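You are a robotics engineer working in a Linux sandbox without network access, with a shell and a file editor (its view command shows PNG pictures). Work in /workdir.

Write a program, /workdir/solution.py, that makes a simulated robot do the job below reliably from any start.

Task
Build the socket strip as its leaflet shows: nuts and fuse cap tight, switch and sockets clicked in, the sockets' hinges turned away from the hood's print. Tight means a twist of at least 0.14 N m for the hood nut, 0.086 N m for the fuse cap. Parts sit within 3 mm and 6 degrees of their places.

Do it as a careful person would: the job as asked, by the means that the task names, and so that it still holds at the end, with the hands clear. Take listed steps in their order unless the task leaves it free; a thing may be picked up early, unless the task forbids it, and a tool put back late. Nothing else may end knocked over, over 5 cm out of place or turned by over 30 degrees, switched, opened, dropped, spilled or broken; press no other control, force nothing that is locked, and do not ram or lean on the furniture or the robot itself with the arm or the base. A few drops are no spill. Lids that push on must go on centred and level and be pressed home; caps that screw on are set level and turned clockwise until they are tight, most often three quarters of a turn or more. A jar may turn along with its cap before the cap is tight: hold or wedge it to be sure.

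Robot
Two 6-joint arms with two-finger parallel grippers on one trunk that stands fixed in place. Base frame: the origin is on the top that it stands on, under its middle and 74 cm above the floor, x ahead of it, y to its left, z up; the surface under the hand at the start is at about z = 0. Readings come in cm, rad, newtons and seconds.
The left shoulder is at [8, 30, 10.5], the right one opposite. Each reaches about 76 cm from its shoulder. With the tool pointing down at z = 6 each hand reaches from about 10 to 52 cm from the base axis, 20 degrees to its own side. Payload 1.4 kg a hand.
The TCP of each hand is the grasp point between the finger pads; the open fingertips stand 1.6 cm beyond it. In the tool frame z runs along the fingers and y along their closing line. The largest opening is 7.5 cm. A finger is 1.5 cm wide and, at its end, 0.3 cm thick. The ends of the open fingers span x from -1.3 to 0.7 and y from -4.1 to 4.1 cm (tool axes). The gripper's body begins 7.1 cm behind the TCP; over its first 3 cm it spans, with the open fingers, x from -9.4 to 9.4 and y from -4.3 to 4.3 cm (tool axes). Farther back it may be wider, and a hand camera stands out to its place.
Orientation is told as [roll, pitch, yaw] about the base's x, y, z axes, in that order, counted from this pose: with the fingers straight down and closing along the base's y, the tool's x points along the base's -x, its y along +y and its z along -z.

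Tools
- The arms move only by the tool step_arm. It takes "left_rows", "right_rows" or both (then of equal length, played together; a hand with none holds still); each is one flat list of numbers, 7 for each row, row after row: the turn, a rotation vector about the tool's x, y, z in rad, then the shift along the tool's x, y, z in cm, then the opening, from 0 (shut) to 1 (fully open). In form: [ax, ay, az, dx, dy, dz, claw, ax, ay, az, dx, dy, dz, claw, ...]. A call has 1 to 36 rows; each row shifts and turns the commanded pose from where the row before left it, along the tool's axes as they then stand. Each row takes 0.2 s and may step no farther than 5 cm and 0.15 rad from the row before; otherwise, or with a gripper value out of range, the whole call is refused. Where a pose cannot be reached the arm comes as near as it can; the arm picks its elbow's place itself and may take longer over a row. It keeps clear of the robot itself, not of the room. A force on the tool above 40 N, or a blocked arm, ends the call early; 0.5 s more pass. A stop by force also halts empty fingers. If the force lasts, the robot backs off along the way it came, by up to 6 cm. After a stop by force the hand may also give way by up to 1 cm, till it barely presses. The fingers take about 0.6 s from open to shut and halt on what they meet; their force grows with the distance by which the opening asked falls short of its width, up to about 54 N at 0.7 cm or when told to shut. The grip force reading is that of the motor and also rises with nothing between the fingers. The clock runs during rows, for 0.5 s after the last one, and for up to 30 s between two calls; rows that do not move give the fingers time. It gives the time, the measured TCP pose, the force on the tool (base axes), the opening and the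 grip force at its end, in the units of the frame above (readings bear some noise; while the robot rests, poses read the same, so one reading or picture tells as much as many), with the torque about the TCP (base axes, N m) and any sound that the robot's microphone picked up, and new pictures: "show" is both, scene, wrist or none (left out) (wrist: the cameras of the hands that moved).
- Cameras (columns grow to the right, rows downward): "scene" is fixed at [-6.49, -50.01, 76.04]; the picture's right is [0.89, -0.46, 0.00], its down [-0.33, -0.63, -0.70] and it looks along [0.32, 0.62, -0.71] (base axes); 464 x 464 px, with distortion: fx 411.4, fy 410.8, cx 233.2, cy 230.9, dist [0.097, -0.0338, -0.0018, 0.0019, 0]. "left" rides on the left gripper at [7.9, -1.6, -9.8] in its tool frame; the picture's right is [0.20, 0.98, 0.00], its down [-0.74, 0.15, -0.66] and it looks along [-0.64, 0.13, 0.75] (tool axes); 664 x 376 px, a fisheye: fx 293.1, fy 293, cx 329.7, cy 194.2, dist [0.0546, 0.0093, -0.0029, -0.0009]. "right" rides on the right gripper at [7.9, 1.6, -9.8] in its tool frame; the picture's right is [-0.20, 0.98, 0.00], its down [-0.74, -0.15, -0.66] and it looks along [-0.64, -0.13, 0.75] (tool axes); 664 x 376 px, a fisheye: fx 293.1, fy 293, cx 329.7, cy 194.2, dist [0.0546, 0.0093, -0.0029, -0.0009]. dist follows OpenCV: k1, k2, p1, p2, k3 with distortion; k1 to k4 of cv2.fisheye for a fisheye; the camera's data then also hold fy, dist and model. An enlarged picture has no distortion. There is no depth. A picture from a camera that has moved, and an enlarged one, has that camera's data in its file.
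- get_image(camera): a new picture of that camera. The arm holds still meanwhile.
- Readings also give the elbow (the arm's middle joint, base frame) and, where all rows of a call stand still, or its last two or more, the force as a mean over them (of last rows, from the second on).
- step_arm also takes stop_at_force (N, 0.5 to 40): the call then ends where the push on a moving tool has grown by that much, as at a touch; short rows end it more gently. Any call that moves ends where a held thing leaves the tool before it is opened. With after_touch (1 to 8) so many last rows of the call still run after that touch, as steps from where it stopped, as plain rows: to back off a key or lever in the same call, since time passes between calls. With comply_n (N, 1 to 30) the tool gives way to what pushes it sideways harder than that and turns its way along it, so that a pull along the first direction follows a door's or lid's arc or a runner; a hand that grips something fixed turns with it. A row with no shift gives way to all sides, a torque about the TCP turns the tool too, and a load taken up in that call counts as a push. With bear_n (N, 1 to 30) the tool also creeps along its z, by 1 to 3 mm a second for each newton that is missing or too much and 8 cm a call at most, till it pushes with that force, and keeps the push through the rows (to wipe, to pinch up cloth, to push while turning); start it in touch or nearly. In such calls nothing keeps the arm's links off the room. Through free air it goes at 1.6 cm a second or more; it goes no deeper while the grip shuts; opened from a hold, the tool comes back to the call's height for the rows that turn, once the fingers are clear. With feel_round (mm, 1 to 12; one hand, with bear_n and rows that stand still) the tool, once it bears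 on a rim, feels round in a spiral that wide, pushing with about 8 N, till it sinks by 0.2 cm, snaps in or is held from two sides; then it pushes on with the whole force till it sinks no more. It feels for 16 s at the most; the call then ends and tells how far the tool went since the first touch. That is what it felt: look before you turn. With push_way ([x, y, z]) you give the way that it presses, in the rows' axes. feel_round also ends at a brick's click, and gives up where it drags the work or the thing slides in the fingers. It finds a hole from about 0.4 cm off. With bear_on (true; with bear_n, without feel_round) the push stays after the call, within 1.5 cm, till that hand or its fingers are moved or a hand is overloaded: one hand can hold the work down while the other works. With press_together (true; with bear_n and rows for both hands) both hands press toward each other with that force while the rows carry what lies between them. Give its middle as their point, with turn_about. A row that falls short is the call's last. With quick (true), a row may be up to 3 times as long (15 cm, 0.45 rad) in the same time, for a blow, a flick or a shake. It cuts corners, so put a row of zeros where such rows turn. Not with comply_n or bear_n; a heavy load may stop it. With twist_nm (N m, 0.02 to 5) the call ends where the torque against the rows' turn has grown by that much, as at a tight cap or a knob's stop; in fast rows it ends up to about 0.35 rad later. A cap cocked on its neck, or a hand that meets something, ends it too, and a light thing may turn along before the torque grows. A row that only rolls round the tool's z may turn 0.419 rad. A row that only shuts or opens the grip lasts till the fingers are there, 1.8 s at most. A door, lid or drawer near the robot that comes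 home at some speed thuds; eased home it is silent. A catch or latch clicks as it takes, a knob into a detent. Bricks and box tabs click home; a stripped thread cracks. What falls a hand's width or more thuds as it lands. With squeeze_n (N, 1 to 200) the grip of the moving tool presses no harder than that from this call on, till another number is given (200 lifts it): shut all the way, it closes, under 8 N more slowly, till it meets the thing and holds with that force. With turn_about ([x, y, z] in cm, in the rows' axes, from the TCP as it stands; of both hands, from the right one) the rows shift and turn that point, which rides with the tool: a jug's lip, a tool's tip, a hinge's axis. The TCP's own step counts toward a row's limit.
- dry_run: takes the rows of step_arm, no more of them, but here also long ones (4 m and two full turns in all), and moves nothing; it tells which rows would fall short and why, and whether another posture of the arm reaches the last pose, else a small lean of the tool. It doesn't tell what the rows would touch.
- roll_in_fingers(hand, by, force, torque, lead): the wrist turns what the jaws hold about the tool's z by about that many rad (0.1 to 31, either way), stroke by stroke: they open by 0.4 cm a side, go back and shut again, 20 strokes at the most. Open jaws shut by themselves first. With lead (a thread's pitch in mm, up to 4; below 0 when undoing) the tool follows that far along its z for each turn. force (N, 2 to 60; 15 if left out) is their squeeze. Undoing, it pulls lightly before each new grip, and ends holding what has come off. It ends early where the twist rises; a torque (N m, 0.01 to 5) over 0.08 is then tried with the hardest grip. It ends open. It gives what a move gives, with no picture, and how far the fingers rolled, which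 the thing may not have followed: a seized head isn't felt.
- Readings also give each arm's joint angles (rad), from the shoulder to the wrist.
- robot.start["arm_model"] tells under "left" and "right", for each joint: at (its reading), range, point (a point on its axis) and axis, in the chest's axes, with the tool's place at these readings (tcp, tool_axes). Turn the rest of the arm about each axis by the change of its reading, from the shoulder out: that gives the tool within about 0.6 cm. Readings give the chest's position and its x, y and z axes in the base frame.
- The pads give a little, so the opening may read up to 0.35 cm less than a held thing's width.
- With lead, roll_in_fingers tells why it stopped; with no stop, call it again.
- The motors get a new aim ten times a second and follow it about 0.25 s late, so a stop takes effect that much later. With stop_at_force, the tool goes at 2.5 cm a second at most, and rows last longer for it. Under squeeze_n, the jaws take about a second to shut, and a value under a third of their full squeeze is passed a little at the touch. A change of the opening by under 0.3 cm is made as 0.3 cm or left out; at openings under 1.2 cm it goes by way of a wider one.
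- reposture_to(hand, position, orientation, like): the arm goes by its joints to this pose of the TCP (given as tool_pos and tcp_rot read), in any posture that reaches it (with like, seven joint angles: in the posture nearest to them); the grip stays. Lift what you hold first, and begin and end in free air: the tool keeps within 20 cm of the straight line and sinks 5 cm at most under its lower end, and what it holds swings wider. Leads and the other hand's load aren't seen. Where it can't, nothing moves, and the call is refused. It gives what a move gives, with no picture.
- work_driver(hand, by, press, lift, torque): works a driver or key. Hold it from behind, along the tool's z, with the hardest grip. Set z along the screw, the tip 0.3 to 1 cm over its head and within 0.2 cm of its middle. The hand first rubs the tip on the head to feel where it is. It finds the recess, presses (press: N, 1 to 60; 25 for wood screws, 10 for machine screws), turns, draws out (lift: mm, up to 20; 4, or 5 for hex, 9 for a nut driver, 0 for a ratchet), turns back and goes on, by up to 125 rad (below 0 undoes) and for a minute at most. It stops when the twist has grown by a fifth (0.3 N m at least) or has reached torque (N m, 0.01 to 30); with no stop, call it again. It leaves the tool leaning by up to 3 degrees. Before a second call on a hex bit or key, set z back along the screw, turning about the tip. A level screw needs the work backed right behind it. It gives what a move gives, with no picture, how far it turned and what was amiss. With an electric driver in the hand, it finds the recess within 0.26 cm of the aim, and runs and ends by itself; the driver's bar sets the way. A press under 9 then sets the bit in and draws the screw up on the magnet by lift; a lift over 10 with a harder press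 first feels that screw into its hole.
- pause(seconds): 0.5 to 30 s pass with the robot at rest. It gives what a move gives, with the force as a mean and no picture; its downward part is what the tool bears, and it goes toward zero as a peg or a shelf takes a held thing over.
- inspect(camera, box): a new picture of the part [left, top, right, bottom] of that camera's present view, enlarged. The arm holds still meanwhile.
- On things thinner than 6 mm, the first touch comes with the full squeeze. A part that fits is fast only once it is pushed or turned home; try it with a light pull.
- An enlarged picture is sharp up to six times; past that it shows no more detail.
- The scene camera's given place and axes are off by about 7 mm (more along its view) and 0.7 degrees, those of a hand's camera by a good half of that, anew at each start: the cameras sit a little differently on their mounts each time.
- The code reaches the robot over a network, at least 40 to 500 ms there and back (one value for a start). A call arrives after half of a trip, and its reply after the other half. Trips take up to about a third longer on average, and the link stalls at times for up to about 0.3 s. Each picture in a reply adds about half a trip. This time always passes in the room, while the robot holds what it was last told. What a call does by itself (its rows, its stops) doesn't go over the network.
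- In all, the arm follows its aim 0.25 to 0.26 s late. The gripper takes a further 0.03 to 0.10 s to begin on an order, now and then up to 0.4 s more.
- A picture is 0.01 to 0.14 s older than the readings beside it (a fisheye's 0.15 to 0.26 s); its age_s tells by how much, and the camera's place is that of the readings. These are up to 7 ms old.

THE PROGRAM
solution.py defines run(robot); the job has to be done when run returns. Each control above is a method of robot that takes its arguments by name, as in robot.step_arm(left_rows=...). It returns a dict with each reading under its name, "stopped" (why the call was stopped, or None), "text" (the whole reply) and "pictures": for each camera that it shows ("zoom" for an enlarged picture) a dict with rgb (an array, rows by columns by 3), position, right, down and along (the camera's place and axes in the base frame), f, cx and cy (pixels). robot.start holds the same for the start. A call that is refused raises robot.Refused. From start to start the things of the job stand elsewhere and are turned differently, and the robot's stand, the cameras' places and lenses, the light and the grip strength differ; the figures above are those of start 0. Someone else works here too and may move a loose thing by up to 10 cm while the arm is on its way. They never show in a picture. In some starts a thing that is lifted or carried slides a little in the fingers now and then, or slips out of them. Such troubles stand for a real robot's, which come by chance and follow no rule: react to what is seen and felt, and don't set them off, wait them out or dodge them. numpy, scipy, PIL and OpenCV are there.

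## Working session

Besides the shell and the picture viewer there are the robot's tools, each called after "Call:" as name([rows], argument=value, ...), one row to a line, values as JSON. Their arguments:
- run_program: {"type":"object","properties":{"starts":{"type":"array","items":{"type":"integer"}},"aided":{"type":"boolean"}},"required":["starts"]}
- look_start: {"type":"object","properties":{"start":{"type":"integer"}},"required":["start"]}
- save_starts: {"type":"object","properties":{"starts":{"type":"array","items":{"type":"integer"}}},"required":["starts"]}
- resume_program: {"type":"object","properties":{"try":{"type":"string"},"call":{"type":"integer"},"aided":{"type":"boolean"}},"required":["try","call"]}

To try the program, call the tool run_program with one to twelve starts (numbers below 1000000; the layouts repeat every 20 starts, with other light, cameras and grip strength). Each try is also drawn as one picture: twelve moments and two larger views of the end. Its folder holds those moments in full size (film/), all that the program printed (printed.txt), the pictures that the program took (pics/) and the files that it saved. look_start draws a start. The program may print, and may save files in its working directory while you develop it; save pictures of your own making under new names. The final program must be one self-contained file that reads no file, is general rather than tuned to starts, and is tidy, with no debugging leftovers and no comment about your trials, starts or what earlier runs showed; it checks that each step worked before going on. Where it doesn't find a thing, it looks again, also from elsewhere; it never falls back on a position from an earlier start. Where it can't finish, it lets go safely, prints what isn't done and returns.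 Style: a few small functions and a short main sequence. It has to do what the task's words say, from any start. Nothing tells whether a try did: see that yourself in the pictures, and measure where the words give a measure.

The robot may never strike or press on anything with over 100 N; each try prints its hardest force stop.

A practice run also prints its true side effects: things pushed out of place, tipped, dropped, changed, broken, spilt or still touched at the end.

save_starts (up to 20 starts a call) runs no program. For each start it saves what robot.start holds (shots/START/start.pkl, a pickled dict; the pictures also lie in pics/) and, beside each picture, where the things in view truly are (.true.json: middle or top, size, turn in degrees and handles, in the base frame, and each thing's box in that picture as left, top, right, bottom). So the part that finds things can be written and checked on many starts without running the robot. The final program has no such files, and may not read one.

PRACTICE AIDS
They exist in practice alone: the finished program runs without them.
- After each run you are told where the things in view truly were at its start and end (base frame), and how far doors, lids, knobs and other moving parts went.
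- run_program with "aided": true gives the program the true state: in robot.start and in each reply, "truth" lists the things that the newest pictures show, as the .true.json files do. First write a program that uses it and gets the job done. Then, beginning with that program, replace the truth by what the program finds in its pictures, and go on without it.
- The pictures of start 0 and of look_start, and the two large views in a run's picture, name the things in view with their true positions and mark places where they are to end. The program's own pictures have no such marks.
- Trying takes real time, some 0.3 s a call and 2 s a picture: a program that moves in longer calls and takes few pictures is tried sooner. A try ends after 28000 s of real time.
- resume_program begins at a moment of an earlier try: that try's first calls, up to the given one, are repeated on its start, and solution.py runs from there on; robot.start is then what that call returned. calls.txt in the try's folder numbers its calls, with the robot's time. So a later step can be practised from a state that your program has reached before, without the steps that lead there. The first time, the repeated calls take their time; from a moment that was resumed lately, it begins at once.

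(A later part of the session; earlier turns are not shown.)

```bash
cd /workdir && wc -l src/*.py
```

```text
    48 src/a_geometry.py
    99 src/b_solids.py
   138 src/c_shapes.py
   190 src/d_vision.py
   245 src/e_arm.py
   137 src/f_parts.py
    79 src/g_top.py
   121 src/h_scene.py
   133 src/i_motion.py
   192 src/j_plan.py
   125 src/k_search.py
   115 src/l_work.py
   189 src/m_fit.py
   192 src/n_fasten.py
    59 src/o_main.py
  2062 total
```

```bash
cd /workdir && cat src/k_search.py src/l_work.py
```

```text
# ---------------------------------------------------------------- finding things

# The order in which parts are looked for: those that could be taken for others come first.
SEARCH_ORDER = ["hood", "socket", "switch", "block", "cap", "holder", "bar", "gland", "nut"]
WORK_AREA = (-26, 2.5, 0), np.array([26, 34.5])  # its middle, from the leaflet's foot, and half its size
EYE_HEIGHT = 26


def viewpoints(scene, points, earlier, arms):
    """Arms and tool poses for looking at points on the table: the best first, and not as pictures were taken before."""
    middle, options = np.mean(points, axis=0) * [1, 1, 0], []
    for arm, yaw, tilt, side in itertools.product(arms, range(0, 360, 20), (-15, 0, 15, 30, 45), (-0.45, 0, 0.45)):
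        tool = pointing((0, 0, 0), yaw, tilt)
        ray = (tool @ arm.mount)[:3, :3] @ (side, -0.45, 1)
        tool = shift(*middle + EYE_HEIGHT * ray / ray[2] - (tool @ arm.mount)[:3, 3]) @ tool
        tool = shift(z=max(CRUISE + 1 - lowest(arm, tool), 0)) @ tool
        if arm.room(tool) > ROOM and norm((tool[:3, 3] - arm.chain.foot)[:2]) > 21:
            across, down, depth = apply(inv(tool @ arm.mount), points).T
            angles, hidden = arm.solve(tool), arm.load is not None and arm.load.kind == "hood" and not side
            cost = 25 * (1 - (ray[2] / norm(ray)) ** 4) + 12 * np.hypot(across / depth, 1.8 * (down / depth + 0.45)).max()
            cost += sum(15 * max(1 - norm(angles - picture.read), 0) for picture in earlier if picture.arm is arm)
            cost += 2 * norm(angles - arm.read) + 50 * (hidden or load_gap(arm, angles) < 9)
            options.append((cost, arm, tool))
    return [option[1:] for option in sorted(options, key=lambda option: option[0])]


def view(scene, points, earlier=(), arms=None):
    """A list with a wide picture of points on the table; it is empty if no hand can get there."""
    arms = arms or [arm for arm in scene.arms if arm.load] or scene.arms
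    for arm, tool in viewpoints(scene, points, earlier, arms)[:12]:
        if clearance(scene, arm.load, tool, WIDEST) == 1 and can_reach(arm, tool, WIDEST):
            if not arm.load:
                arm.opening = WIDEST
            with contextlib.suppress(Failure):
                travel(arm, tool)
            return [arm.picture(apply(arm.tool @ arm.mount, (0, 0, 10)), 1000)]
    return []


def search(scene, part, hints=()):
    """Look for a part where it was or seems to be, then all over the work area; returns the pictures that this took."""
    part = scene.holder if part is scene.fuse and not part.fallen else part
    near = [] if part.frame is None else [part.ends(part.frame)] * 3
    pictures, least = [], GOOD if part is scene.strip else SURE
    for points in near + [[spot] for spot in [*hints, *scene.spots * 2]]:
        for _ in range(3):
            latest = view(scene, points, pictures)
            pictures += latest
            fit = latest and scene.spot(latest, part, np.mean(points, axis=0), 18, closely=not part.is_long)
            if not fit or fit.quality < least - 0.12:
                break
            if fit.quality > least and clarity(latest[0], part, fit.frame) > 0.1:
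                scene.place(part, fit.frame, pictures[-2:])
                return pictures
            points = part.ends(fit.frame)
    raise Failure(f"the {part.name} is not to be seen")


def find_workplace(scene, pictures):
    """The workplace reaches from the yellow line on the base's right to the wooden foot of the leaflet behind it."""
    x, y = scene.strip.frame[:2, 3]
    ahead, right = level_grid((x + 10, y - 14), (x + 36, y + 14), 0), level_grid((x - 15, y - 44), (x + 15, y - 18), 0)
    wood, yellow = likeness(pictures, ahead, WOOD).mean(0), likeness(pictures, right, YELLOW).mean(1)
    rise = wood[GRID:] - wood[:-GRID]
    if min(rise.max(), yellow.max()) < 0.08:
        raise Failure("the bounds of the workplace are not to be seen")
    scene.set_workplace(shift(ahead[0, rise.argmax(), 0] + 0.2, right[yellow.argmax(), 0, 1] + 31.1))


def find_part(scene, pictures, part):
    """Find a part in pictures of the work area. Black ones, which look like shadows, always get a closer look."""
    middle, reach = apply(scene.workplace, WORK_AREA[0]), WORK_AREA[1]
    fit = scene.spot(pictures, part, middle, reach)
    if fit.quality > SURE and SIGNS[part.name][0] != BLACK:
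        return scene.place(part, fit.frame, pictures)
    frames = [fit.frame] if fit.quality > FAIR else []
    frames += [tries[0] for _, tries in likely_places(pictures, part, middle[:2], reach, scene.obstacles(but=part))[:4]]
    search(scene, part, [apply(frame, part.centre) for frame in frames])


def survey(scene):
    """Find the base, look over the work area round it and note where the parts are."""
    for arm in scene.arms:
        arm.reset_aim()
        park(arm)
        if not any(find_fingers(arm.picture(arm.tool[:3, 3], radius)) for radius in (5.6, 7, 4.8)):
            raise Failure(f"the {arm.hand} camera does not show its fingers")
    scene.spots = [(32, y, 0) for y in (20, 5, 35, -10, 50, -25)]
    pictures = search(scene, scene.strip)
    rows = [[(x, y, 0) for x in (-18, -2, 14)][::way] for y, way in ((28, 1), (10, -1), (-8, 1), (-26, -1))]
    scene.spots = list(scene.strip.frame[:3, 3] + np.vstack(rows))
    for count, spot in enumerate(scene.spots[::-1]):
        pictures += view(scene, [spot], arms=scene.arms[1:] if count < 3 else scene.arms)
    scene.place(scene.strip, scene.strip.frame, pictures)
    find_workplace(scene, pictures)
    for part in (part for kind in SEARCH_ORDER for part in scene.parts if part.kind == kind):
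        find_part(scene, pictures, part)
    for picture in pictures:
        picture.update()
    find_workplace(scene, pictures)


def confirm(scene, arm, part, least):
    """Look closely at a part under the hand and correct its place; returns whether it was seen there."""
    in_holder = part is scene.fuse and not part.fallen and part.frame[2, 3] < 1
    part = scene.holder if in_holder else part
    picture = arm.picture(part.middle, max(part.radius + 1.5, 4.5))
    if part.fallen:
        fit = scene.match(picture, part.body, leeway(0.6, 6))
        if fit.quality > least:
            part.lie(fit.frame, picture.eye)
        if part.fallen:
            return fit.quality > least
    scene.calibration.forget(part, 0.4, 4)
    fit = scene.match(picture, part.body, scene.calibration.expect(picture, part)[1])
    if part.frame[2, 3] < 0.2 and part.radius < 4:
        rival = scene.spot([picture], part, part.middle, 2.5)
        if rival.quality > max(fit.quality + 0.015, least) and not part.is_near(rival.frame, 0.5, 10):
            fit, part.frame = rival, flat(rival.frame)
    if fit.quality > least:
        scene.measure(picture, part, FAIR)
        scene.make_room(part)
    if in_holder:
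        scene.fuse.frame = part.frame @ shift(z=0.4)
    return fit.quality > least
# ---------------------------------------------------------------- picking and placing

SQUEEZE = {"fuse": 15, "hood": 30}
HARDEST = 200


def in_fingers(arm, along, turn):
    """The covariance of the load's pose: it can slide along the pads and turn about the closing line."""
    back = np.kron(np.eye(2), arm.grip[:3, :3].T)
    return back @ leeway([along, 0.07, 0.6 * along], [0.2 + 0.25 * turn, turn, 0.5 + 0.25 * turn]) @ back.T


def measure_load(scene, picture, along, turn):
    """Fit the part in the hand; a good fit corrects the grip."""
    arm = picture.arm
    fit = scene.match(picture, Body(arm.load.shape, picture.tool @ arm.grip), in_fingers(arm, along, turn))
    if fit.quality > GOOD:
        arm.grip = inv(picture.tool) @ fit.frame
    return fit.quality > GOOD


def look_at_load(scene, arm):
    """Find how the load lies in the fingers, even if it has slid."""
    part = arm.load
    picture = arm.picture(apply(arm.tool @ arm.grip, (part.low + part.high) / 2), max(part.radius + 1.5, 4))
    return measure_load(scene, picture, 0.2, 1) or measure_load(scene, picture, 0.6, 10)


def grasp(arm, tool, width, squeeze):
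    """Bring the open fingers round something that is so wide, and close them."""
    move(arm, shift(z=0.25) @ tool)
    settle(arm, tool, 0.12, 2)
    if norm((arm.tool - tool)[:3, 3] * [1, 1, 0.7]) > 0.5:
        arm.snags.append(arm.read)
        raise Failure(f"the {arm.hand} hand does not get to its grip")
    arm.play([arm.read])
    set_fingers(arm, 0, squeeze_n=squeeze)
    if abs(arm.width + 0.05 - width) > 0.4:
        set_fingers(arm, min(max(width, arm.width) + 1, WIDEST))
        raise Failure(f"the {arm.hand} fingers missed their grip")


def reach_for(scene, part, grip, least):
    """Bring the open hand over a part; returns whether that is seen where it was thought to be, and within reach."""
    before, tool = part.frame, tool_for(grip.hold, grip.tilt, grip.lean)
    grip.arm.opening = grip.gape
    travel(grip.arm, raised(grip.arm, part.frame @ tool, apply(part.frame, part.shape.points)[:, 2].max() + 1))
    for _ in range(3):
        expected = inv(grip.arm.tool) @ part.frame
        if not confirm(scene, grip.arm, part, least):
            search(scene, part)
            return False
        if norm((inv(grip.arm.tool) @ part.frame - expected)[:3, 3]) < 0.5:
            break
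    return part.is_near(before, 1.5, 12) and risk(scene, grip.arm, part, part.frame @ tool, grip.gape, 1.8) < np.inf


def pick(scene, part, grip):
    arm = grip.arm
    grasp(arm, part.frame @ tool_for(grip.hold, grip.tilt, grip.lean), grip.hold.width, SQUEEZE.get(part.kind, 45))
    # The pads centre the part; the rest is as the hand has met it.
    ideal, met = inv(holding(part, grip)), inv(arm.tool) @ part.frame
    along, _, down = apply(met, grip.hold.tips) - apply(ideal, grip.hold.tips)
    arm.load, arm.grip, part.fallen = part, shift(along, 0, down) @ ideal, False
    if part.frame[2, 3] > 0.2:
        ease_up(arm, 2)
    travel(arm, raised(arm, arm.tool))
    if not look_at_load(scene, arm):
        raise Failure(f"the {part.name} is not to be seen in the fingers")


def release(arm):
    """Open the fingers a little round the load."""
    part = arm.load
    part.frame, arm.load = arm.tool @ arm.grip, None
    arm.play([arm.read])
    set_fingers(arm, WIDEST if part.kind == "hood" else max(arm.width + 0.8, 1.3))


def let_go(arm):
    """Release the load and draw the fingers off it."""
    part = arm.load
    release(arm)
    ease_up(arm, apply(part.frame, part.shape.points)[:, 2].max() - lowest(arm, arm.tool) + 0.8)


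def put_down(scene, arm, place):
    part = arm.load
    travel(arm, shift(z=1) @ place @ inv(arm.grip))
    arm.play(shaking(straight(arm, arm.tool, shift(z=-0.15) @ place @ inv(arm.grip), 0.2), 1.2, 0.6))
    let_go(arm)
    part.frame = flat(part.frame)


def set_aside(scene, arm):
    put_down(scene, arm, max(free_places(scene, arm.load), key=lambda place: freedom(arm, place @ inv(arm.grip))))


def fetch(scene, part):
    """Take the part in a grip that can seat it, by way of a free place if need be; returns the arm."""
    least = SURE
    for _ in range(7):
        for arm in scene.arms:
            if arm.load is part:
                return arm
        grip, direct = choose_grip(scene, part)
        if direct:
            part.seat = inv(scene.strip.frame) @ shift(z=-FITS[part.kind].entry) @ grip.goal
        if not reach_for(scene, part, grip, least if part.frame[2, 3] < 0.2 or part is scene.fuse else FAIR):
            least = GOOD
            continue
        pick(scene, part, grip)
        if not direct:
            put_down(scene, grip.arm, grip.goal)
    raise Failure(f"the {part.name} cannot be brought to hand")
```

```bash
cd /workdir && cat src/m_fit.py src/n_fasten.py src/o_main.py
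```

```text
# ---------------------------------------------------------------- bringing parts into their seats

# Heights over the seat at which a part first meets it and at which it comes to rest, and the spacing of trial spots.
# A part with a square foot goes in with one corner first: that corner, its dips in degrees and how far inside it starts.
Fitting = namedtuple("Fitting", "entry rest spacing corner dips insets", defaults=[(0, 0)] * 3)
FITS = {
    "bar": Fitting(0.58, 0, 0),
    "gland": Fitting(1.8, 0, 0.06, (0.13, 1.29), (12, 8), (0.14, 0.25)),
    "block": Fitting(0.5, 0.1, 0.06, (0.9, 1.9), (10, 5), (0.25, 0.25)),
    "hood": Fitting(1.9, 0, 0.1),
    "nut": Fitting(1.7, 0.6, 0.06),
    "fuse": Fitting(2.63, 1.2, 0.035),
    "cap": Fitting(0.76, 0.55, 0.035),
    "switch": Fitting(1.78, 0.7, 0.06, (0.98, 1.39), (8, 6), (0.25, 0.25)),
    "socket": Fitting(1.33, 0.2, 0.035),
}


def seat_picture(scene, arm, part):
    return arm.picture(apply(scene.strip.frame @ part.seat, (0, 0, 0.5 + FITS[part.kind].entry)),
                       min(max(part.radius + 2, 6), 12))


def look_at_seat(scene, arm, part, least=FAINT):
    """A picture of a part's seat, and where that is."""
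    picture = seat_picture(scene, arm, part)
    scene.calibration.forget(scene.strip, 0.4, 2)
    strip = scene.measure(picture, scene.strip, least)
    if strip.quality < least:
        raise Failure("the strip is not where it was")
    return picture, strip.frame @ part.seat


def sight(scene, arm, least=FAINT):
    """Look at the load and the strip together; returns where the load's seat is."""
    picture, goal = look_at_seat(scene, arm, arm.load, least)
    if not measure_load(scene, picture, 0.1, 0.7):
        look_at_load(scene, arm)
    return goal


def seating(scene, arm, part, heights):
    """Look for a part that was let go at these heights over its seat; returns the seat and its pose from there."""
    picture, goal = look_at_seat(scene, arm, part)
    spread = leeway([0.23, 0.2, 0.23], 3) if part.symmetry else leeway([0.05, 0.05, 0.23], 1)
    fit = best(scene.match(picture, Body(part.shape, goal @ shift(z=z)), spread) for z in heights)
    if fit.quality < FAIR:
        part.frame, part.entered = flat(goal), False
        raise Failure(f"the {part.name} is not to be seen at its seat")
    part.frame = fit.frame
    return goal, inv(goal) @ fit.frame


def trace(arm, goal, tool, places, step=0.1, size=1.2):
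    """Shake the tool along a line of places; they are shifts of its pose in the goal's frame."""
    places = np.array(places, float)
    way = [np.linspace(a, b, 2 + int(norm(b - a) / step))[1:] for a, b in zip(places, places[1:])]
    arm.play(shaking([arm.solve(goal @ shift(*place) @ tool) for place in np.vstack(way)], size, size))


def near_side(scene, arm):
    """The direction across the strip toward an arm."""
    across, middle = scene.strip.frame[:3, 1], scene.strip.frame[:3, 3]
    return across * np.sign(across @ (arm.chain.foot - middle))


def approach(scene, arm):
    """Carry the load to its seat. A socket's pins need more height; the hood stays aside, as it would hide the strip."""
    part = arm.load
    over = shift(z=FITS[part.kind].entry + (1.8 if part.kind == "socket" else 1)) @ scene.strip.frame @ part.seat @ inv(arm.grip)
    if part.kind == "hood":
        over = raised(arm, shift(*8 * near_side(scene, arm)) @ over, 6.7)
    travel(arm, over)


def hover(scene, arm):
    """Bring the load over its seat; returns where that is. In doubt, the strip is looked for from higher up."""
    approach(scene, arm)
    with contextlib.suppress(Failure):
        return sight(scene, arm, FAIR if arm.load.kind == "socket" else GOOD)
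    search(scene, scene.strip)
    approach(scene, arm)
    return sight(scene, arm)


def offset(arm, goal):
    """Where the load is from its goal."""
    return (inv(goal) @ arm.tool @ arm.grip)[:3, 3]


def level_way(top, bottom):
    return [shift(z=z) for z in [top] * 4 + list(np.linspace(top, bottom, max(8, int((top - bottom) / 0.17))))]


def corner_way(fit, sides):
    """Poses over the seat: a corner dips in, slides into the mouth's corner, and the part comes upright."""
    keys = np.array([(-1, 0.35, 1), (-1, -0.3, 1), (0.5, -0.35, 1), (0.6, -0.65, 0), (0.3, -0.75, 0)])
    corner, insets, dips = np.multiply(sides, [fit.corner, fit.insets, fit.dips])
    way = []
    for share in [0] * 5 + list(np.linspace(0, 4, 30)):
        inset, z, dip = (np.interp(share, range(5), column) for column in keys.T)
        way.append(shift(*corner + inset * insets, fit.entry + z) @ spin(-dip * dips[1], dip * dips[0]) @ shift(*-corner))
    return way


def corner_ways(scene, arm, goal):
    """The ways in with a corner first for which the hand has room, the best first."""
    part, fit = arm.load, FITS[arm.load.kind]
    ways = [corner_way(fit, sides) for sides in itertools.product((1, -1), repeat=2)]
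    costs = [risk(scene, arm, part, goal @ shift(z=0.15) @ way[12] @ inv(arm.grip), arm.width) for way in ways]
    upright = level_way(fit.entry + 0.4, fit.entry - 0.75)
    return [ways[index] for index in np.argsort(costs) if costs[index] < np.inf] or [upright]


def peck(arm, goal, spot, way):
    """Follow a way down on a spot of the goal with the load; returns where it has got to."""
    arm.play(shaking([arm.solve(goal @ shift(*spot) @ frame @ inv(arm.grip)) for frame in way], 1.8, 1.3))
    return offset(arm, goal)


def spiral(count, spacing):
    return spacing * np.sqrt(count) * np.array([np.cos(2.4 * count), np.sin(2.4 * count)])


def sunk(fit):
    """How far below its first touch a part is surely in the mouth of its seat."""
    return min(0.6 * (fit.entry - fit.rest), 0.33)


def tip_in(scene, arm, goal):
    """Get a square foot into the mouth of its seat, one corner first; returns where the seat is."""
    fit, ways = FITS[arm.load.kind], corner_ways(scene, arm, goal)
    for tries in range(8):
        peck(arm, goal, spiral(tries // 2, fit.spacing), ways[tries % len(ways)])
        goal = sight(scene, arm)
        if offset(arm, goal)[2] < fit.entry - sunk(fit):
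            return goal
    raise Failure(f"the {arm.load.name} does not enter its seat")


def tap_round(arm, goal, spots, drop):
    """Tap spot after spot with the load; returns whether it went down by the drop into the mouth of its seat."""
    fit, bias = FITS[arm.load.kind], np.zeros(2)
    for tries, spot in enumerate(spots):
        top = max(offset(arm, goal)[2], fit.entry + 0.4)
        *landed, height = peck(arm, goal, spot - bias, level_way(top, fit.entry - max(drop + 0.45, 0.75)))
        if height < fit.entry - drop:
            return True
        bias += np.clip(landed - spot, -0.2, 0.2) / (tries + 1.5)
    return False


def sight_in_touch(scene, arm):
    """Where the seat is, seen with the load on its rim; that height corrects the distance, which is seen poorly."""
    goal = sight(scene, arm)
    ray, error = (arm.tool @ arm.mount - arm.tool @ arm.grip)[:3, 3], offset(arm, goal)[2] - FITS[arm.load.kind].entry
    return shift(*ray / ray[2] * error * (abs(error) < 0.45)) @ goal


def tap_in(scene, arm, goal):
    """Get the load into the mouth of its seat; returns where that is.

    The cap drops so little that it first touches beside the mouth, to have a height to compare with."""
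    fit = FITS[arm.load.kind]
    if tap_round(arm, goal, [np.array([0.2 * (arm.load.kind == "cap"), 0])], 0.53):
        return goal
    for turn in range(6):
        goal = sight_in_touch(scene, arm)
        if tap_round(arm, goal, [spiral(6 * turn + count, fit.spacing * count / 5) for count in range(6)], sunk(fit)):
            return goal
    raise Failure(f"the {arm.load.name} does not enter its seat")


def sink(arm, goal):
    """Work the load down from the mouth of its seat; returns whether it got to where it comes to rest."""
    fit, misses = FITS[arm.load.kind], 0
    place = offset(arm, goal)
    while place[2] > fit.rest + 0.2 and misses < 10:
        way = level_way(place[2] + 0.3 * (misses > 0), max(place[2] - 0.7, fit.rest - 0.4))
        reached = peck(arm, goal, place[:2] + spiral(misses, fit.spacing), way)
        place, misses = (reached, 0) if reached[2] < max(place[2] - 0.25, fit.rest + 0.2) else (place, misses + 1)
    return not misses


def insert(scene, arm):
    """Bring the load from wherever it is into its seat, and as far down as it will go."""
    goal = (tip_in if any(FITS[arm.load.kind].dips) else tap_in)(scene, arm, hover(scene, arm))
    if arm.load.kind != "cap":
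        sink(arm, goal)
# ---------------------------------------------------------------- the ways in which parts are fitted

TWIST = 0.2  # N m at which a nut or the cap is left
SNAP_FORCES = (37, 41, 45)
PRESS_POINTS = {"switch": (0, -0.3, 2.42), "socket": (0, 0, 3.73)}  # the switch's is on the rocker's low half


def sweep(arm, goal, tool, x):
    """Push a bar from side to side between the open fingers, so that its ends pass over their slots."""
    set_fingers(arm, 1.0)
    trace(arm, goal, tool, [(x, y, 0) for y in (0, 0.6, -0.6, 0.6, 0)], 0.12)


def nudge(arm, goal, tool, push):
    """Draw a bar along by the push with a light grip, and sweep it."""
    x = (inv(goal) @ arm.tool)[0, 3] - tool[0, 3]
    set_fingers(arm, 0, squeeze_n=6)
    trace(arm, goal, tool, [(x, 0, 0), (x + push, 0, 0)], 0.08)
    sweep(arm, goal, tool, x + push - 0.15 * np.sign(push))


def bar_rest(scene, arm, part, goal, tool):
    """Look at a bar from where both its ends show; returns its seat, its pose from there and which ends are up."""
    ease_up(arm, 1.4)
    arm.opening = 3.5
    move(arm, goal @ shift(z=1.6) @ tool @ shift(1.5))
    picture, goal = look_at_seat(scene, arm, part)
    fits, lift = {}, FITS["bar"].entry
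    for low, high in itertools.product((0, 1), repeat=2):
        frame = goal @ shift(z=lift * (low + high) / 2) @ pose(turn=(0, lift * (low - high) / (2 * part.high[0]), 0))
        fits[low, high] = scene.match(picture, Body(part.shape, frame), leeway([0.23, 0.15, 0.05], [2, 0.25, 1]))
    ends = max(fits, key=lambda ends: fits[ends].quality)
    if fits[ends].quality < FAIR:
        part.frame = flat(goal)
        raise Failure(f"the {part.name} is not to be seen at its seat")
    part.frame = fits[ends].frame
    return goal, inv(goal) @ part.frame, ends


def lay_bar(scene, arm, part):
    """Set a bar on its slots and nudge it till its own weight drops it in, one end after the other."""
    goal, near = hover(scene, arm), np.sign(arm.grip[0, 0])
    held = inv(arm.grip)
    tool = pointing((held[0, 3], 0, 0.85 + FINGERTIP), heading(held @ DOWN))
    x, touch = -0.3 * near, held[2, 3] + FITS["bar"].entry - tool[2, 3]
    trace(arm, goal, tool, [(x, 0, touch + 1), (x, 0, touch + 0.4), (x, 0, touch - 0.1)], 0.07, 1.6)
    arm.load, part.frame = None, goal
    sweep(arm, goal, tool, x)
    push = 0.8 * near
    for _ in range(8):
        nudge(arm, goal, tool, push)
        goal, off, (low, high) = bar_rest(scene, arm, part, goal, tool)
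        if not low and not high and norm(off[:2, 3]) < 0.2:
            return ease_up(arm, 1)
        push = 0.55 * (low - high) - off[0, 3] if low != high else -0.4 * np.sign(off[0, 3]) - off[0, 3]
        arm.opening = 1.3
        trace(arm, goal, tool, [(0, off[1, 3], z) for z in (1.6, 1, 0)], 0.15)
    raise Failure(f"the {part.name} does not drop into its slots")


def check_home(scene, arm, part, height):
    _, off = seating(scene, arm, part, [0, 0.5])
    if norm(off[:2, 3]) > 0.3 or off[2, 3] > height:
        raise Failure(f"the {part.name} has not gone home")


def set_in(scene, arm, part):
    """Fit a part that its own weight takes home."""
    insert(scene, arm)
    let_go(arm)
    check_home(scene, arm, part, 0.3)


def lower_hood(scene, arm):
    """Bring the hood over the studs and down into the base's rim; returns whether it got there."""
    goal, fit = hover(scene, arm), FITS["hood"]
    move(arm, raised(arm, goal @ inv(arm.grip), 6.4))
    trace(arm, goal, inv(arm.grip), [(0, 0, 6), (0, 0, fit.entry + 0.5)], 0.3)
    spots = [spiral(max(count - 1, 0), fit.spacing) for count in range(8)]
    return tap_round(arm, goal, spots, sunk(fit)) and sink(arm, goal)


def hood_is_down(scene, picture, part):
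    """Whether the hood, seen from the side, stands upright and as deep in the base's rim as it should."""
    hood = best(scene.match(picture, Body(part.shape, part.frame @ shift(z=z)), leeway([0.5, 0.5, 0.3], [3, 1, 2]))
                for z in (0, 0.5))
    base = Body(scene.strip.shape, hood.frame @ shift(z=-0.3) @ inv(part.seat))
    height = 0.3 - scan(picture, base, [picture.fingers, Body(part.shape, hood.frame)], 2, 0.6)[2, 3]
    return hood.quality > FAIR and height < 0.3 and abs(hood.frame[2, 1]) < np.radians(2.2)


def set_hood(scene, arm, part):
    """Fit the hood and look at both its ends; if it rides on the rim, it is taken off again."""
    if not any(lower_hood(scene, arm) for _ in range(4)):
        raise Failure("the hood does not go down")
    let_go(arm)
    scene.strip.frame = flat(part.frame @ inv(part.seat))
    part.frame, (x, y, _) = scene.strip.frame @ part.seat, near_side(scene, arm)
    travel(arm, raised(arm, pointing(part.middle + [6 * x, 6 * y, 0], np.degrees(np.arctan2(-y, -x)), 15), 10.5))
    if not all(hood_is_down(scene, arm.picture(apply(part.frame, (end, 0, 1.7)), 6.5), part) for end in both(12)):
        fetch(scene, part)
        raise Failure("the hood rides on the base's rim")


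def start_in(scene, arm, part):
    """Leave the part in its seat to be fastened, unless it is there from an earlier attempt."""
    if not part.entered:
        insert(scene, arm)
        if norm(offset(arm, sight(scene, arm))[:2]) > 0.65:
            raise Failure(f"the {part.name} has gone down beside its seat")
        let_go(arm)
        part.entered = True


def come_over(arm, tool):
    if norm((arm.tool - tool)[:2, 3]) > 2:
        travel(arm, tool)


def drop_fuse(scene, arm, part):
    start_in(scene, arm, part)
    part.shape = fuse_shape(side=(70, 70, 70), top=(128, 128, 128))
    come_over(arm, scene.strip.frame @ part.seat @ shift(z=2.5) @ inv(arm.grip))
    check_home(scene, arm, part, 0.6)


def yaw_span(arm, point):
    """The first and the last heading, going clockwise, that the wrist can roll to over a point."""
    runs = itertools.groupby(range(360, -361, -10), lambda yaw: arm.room(pointing((*point[:2], 2), yaw)) > 0.08)
    yaws = max((list(yaws) for fine, yaws in runs if fine), key=len, default=[])
    if len(yaws) < 12:
        raise Failure(f"the {arm.hand} hand has no room to turn")
    return yaws[0], yaws[-1]


def stroke(arm, point, width, yaws):
    """Grip a knob at the point and turn it through the yaws, pressing down so that the strip cannot turn along.

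    Returns after how many degrees the twist rose, if it did."""
    now = np.mean(yaws) + wrap(heading(arm.tool @ DOWN) - np.mean(yaws))
    back = np.linspace(now, yaws[0], 2 + int(abs(now - yaws[0]) / 8))
    arm.play([arm.solve(pointing(point, yaw)) for yaw in back] + shaking([arm.solve(pointing(point, yaws[0]))] * 5, 1.8, 0.6))
    set_fingers(arm, 0, squeeze_n=HARDEST)
    if abs(arm.width + 0.1 - width) > 0.4:
        raise Failure("the fingers missed the knob")
    route = [pushing(arm, arm.solve(pointing(point, yaw)), 22) for yaw in yaws]
    arm.play(route[:1] * 2)
    stopped = not arm.play(route, twist_nm=TWIST)
    arm.play([arm.read])
    set_fingers(arm, width + 1.2)
    return abs(wrap(yaws[0] - heading(arm.tool @ DOWN))) if stopped else np.inf


def screw_on(scene, arm, part):
    """Fit a nut or the cap: it is tight when it is down and the twist rises again at once in a slow stroke."""
    width, stopped = HOLDS[part.kind][0].width, False
    start_in(scene, arm, part)
    arm.opening = width + 1.2
    over = apply(scene.strip.frame @ part.seat, (0, 0, 2.6 + FINGERTIP))
    come_over(arm, pointing(over, yaw_span(arm, over)[0] - 10))
    for count in range(24):
        if stopped or count % 4 == 0:
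            goal, off = seating(scene, arm, part, [0, 0.4])
            point = apply(goal, (0, 0, 0.7 + FINGERTIP))
            first, last = yaw_span(arm, point)
        slowly = stopped and (off[2, 3] < 0.3 or count > 5)
        yaws = np.arange(50, -50, -3) + (first + last) / 2 if slowly else np.arange(first, last, -7.5)
        turned = stroke(arm, point, width, yaws)
        if slowly and turned < 30:
            return ease_up(arm, 2)
        stopped = turned < np.inf
    raise Failure(f"the {part.name} does not get tight")


def snap_in(scene, arm, part):
    """Press a part home with the shut fingertips on its top, till it is heard to snap."""
    start_in(scene, arm, part)
    tool = pointing(np.add(PRESS_POINTS[part.kind], (0, 0, FINGERTIP)), heading(inv(arm.grip) @ DOWN))
    come_over(arm, scene.strip.frame @ part.seat @ shift(z=1.5) @ tool)
    goal, off = seating(scene, arm, part, [0.1, 0.6])
    set_fingers(arm, 0, squeeze_n=15)
    for force in SNAP_FORCES:
        trace(arm, goal, tool, [(0, 0, off[2, 3] + z) for z in (0.9, 0.5, -0.25)])
        press(arm, force)
        ease_up(arm, 0.9)
        if arm.snaps + arm.partner.snaps > sum(each.kind in PRESS_POINTS for each in scene.seated):
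            return
    raise Failure(f"the {part.name} does not click in")


FITTERS = {"bar": lay_bar, "gland": set_in, "block": set_in, "hood": set_hood, "nut": screw_on, "fuse": drop_fuse,
           "cap": screw_on, "switch": snap_in, "socket": snap_in}
# ---------------------------------------------------------------- the job


def take_stock(scene, part, anew):
    """After a mishap: get the hands clear and find the strip and a lost part; to begin anew, the part is put down."""
    hints = []
    for arm in scene.arms:
        if arm.load and part.entered:
            release(arm)
        elif arm.load and arm.width < HOLDS[part.kind][0].width / 3:
            part.frame, arm.load, hints = None, None, [arm.tool[:3, 3] * [1, 1, 0]] * 2 + [part.middle]
        get_clear(arm)
    search(scene, scene.strip)
    part.fallen |= part.frame is None or (part in scene.lying() and part.frame[2, 3] < 0.2)
    if part.frame is None:
        search(scene, part, hints)
    for arm in scene.arms:
        if not arm.load:
            park(arm)
        elif anew and part is not scene.fuse:
            set_aside(scene, arm)


def mount(scene, part):
    arm = None
    for attempt in range(5):
        try:
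            if attempt:
                take_stock(scene, part, anew=attempt > 1)
            arm = arm if part.entered else fetch(scene, part)
            FITTERS[part.kind](scene, arm, part)
            return scene.seat(part)
        except (Failure, scene.robot.Refused) as failure:
            print(f"{part.name}: {failure}")
    raise Failure(f"the {part.name} could not be fitted")


def withdraw(scene):
    """Put down whatever is still held and fold the arms up."""
    for arm in scene.arms:
        with contextlib.suppress(Failure, scene.robot.Refused):
            if arm.load and arm.load.entered:
                release(arm)
            get_clear(arm)
            if arm.load:
                set_aside(scene, arm)
            park(arm)


def run(robot):
    scene = Scene(robot)
    try:
        survey(scene)
        for part in scene.kit:
            mount(scene, part)
        print("The socket strip is built.")
    except (Failure, robot.Refused) as failure:
        print(f"Stopped: {failure}. Not fitted:", ", ".join(part.name for part in scene.kit if part not in scene.seated))
    withdraw(scene)
```

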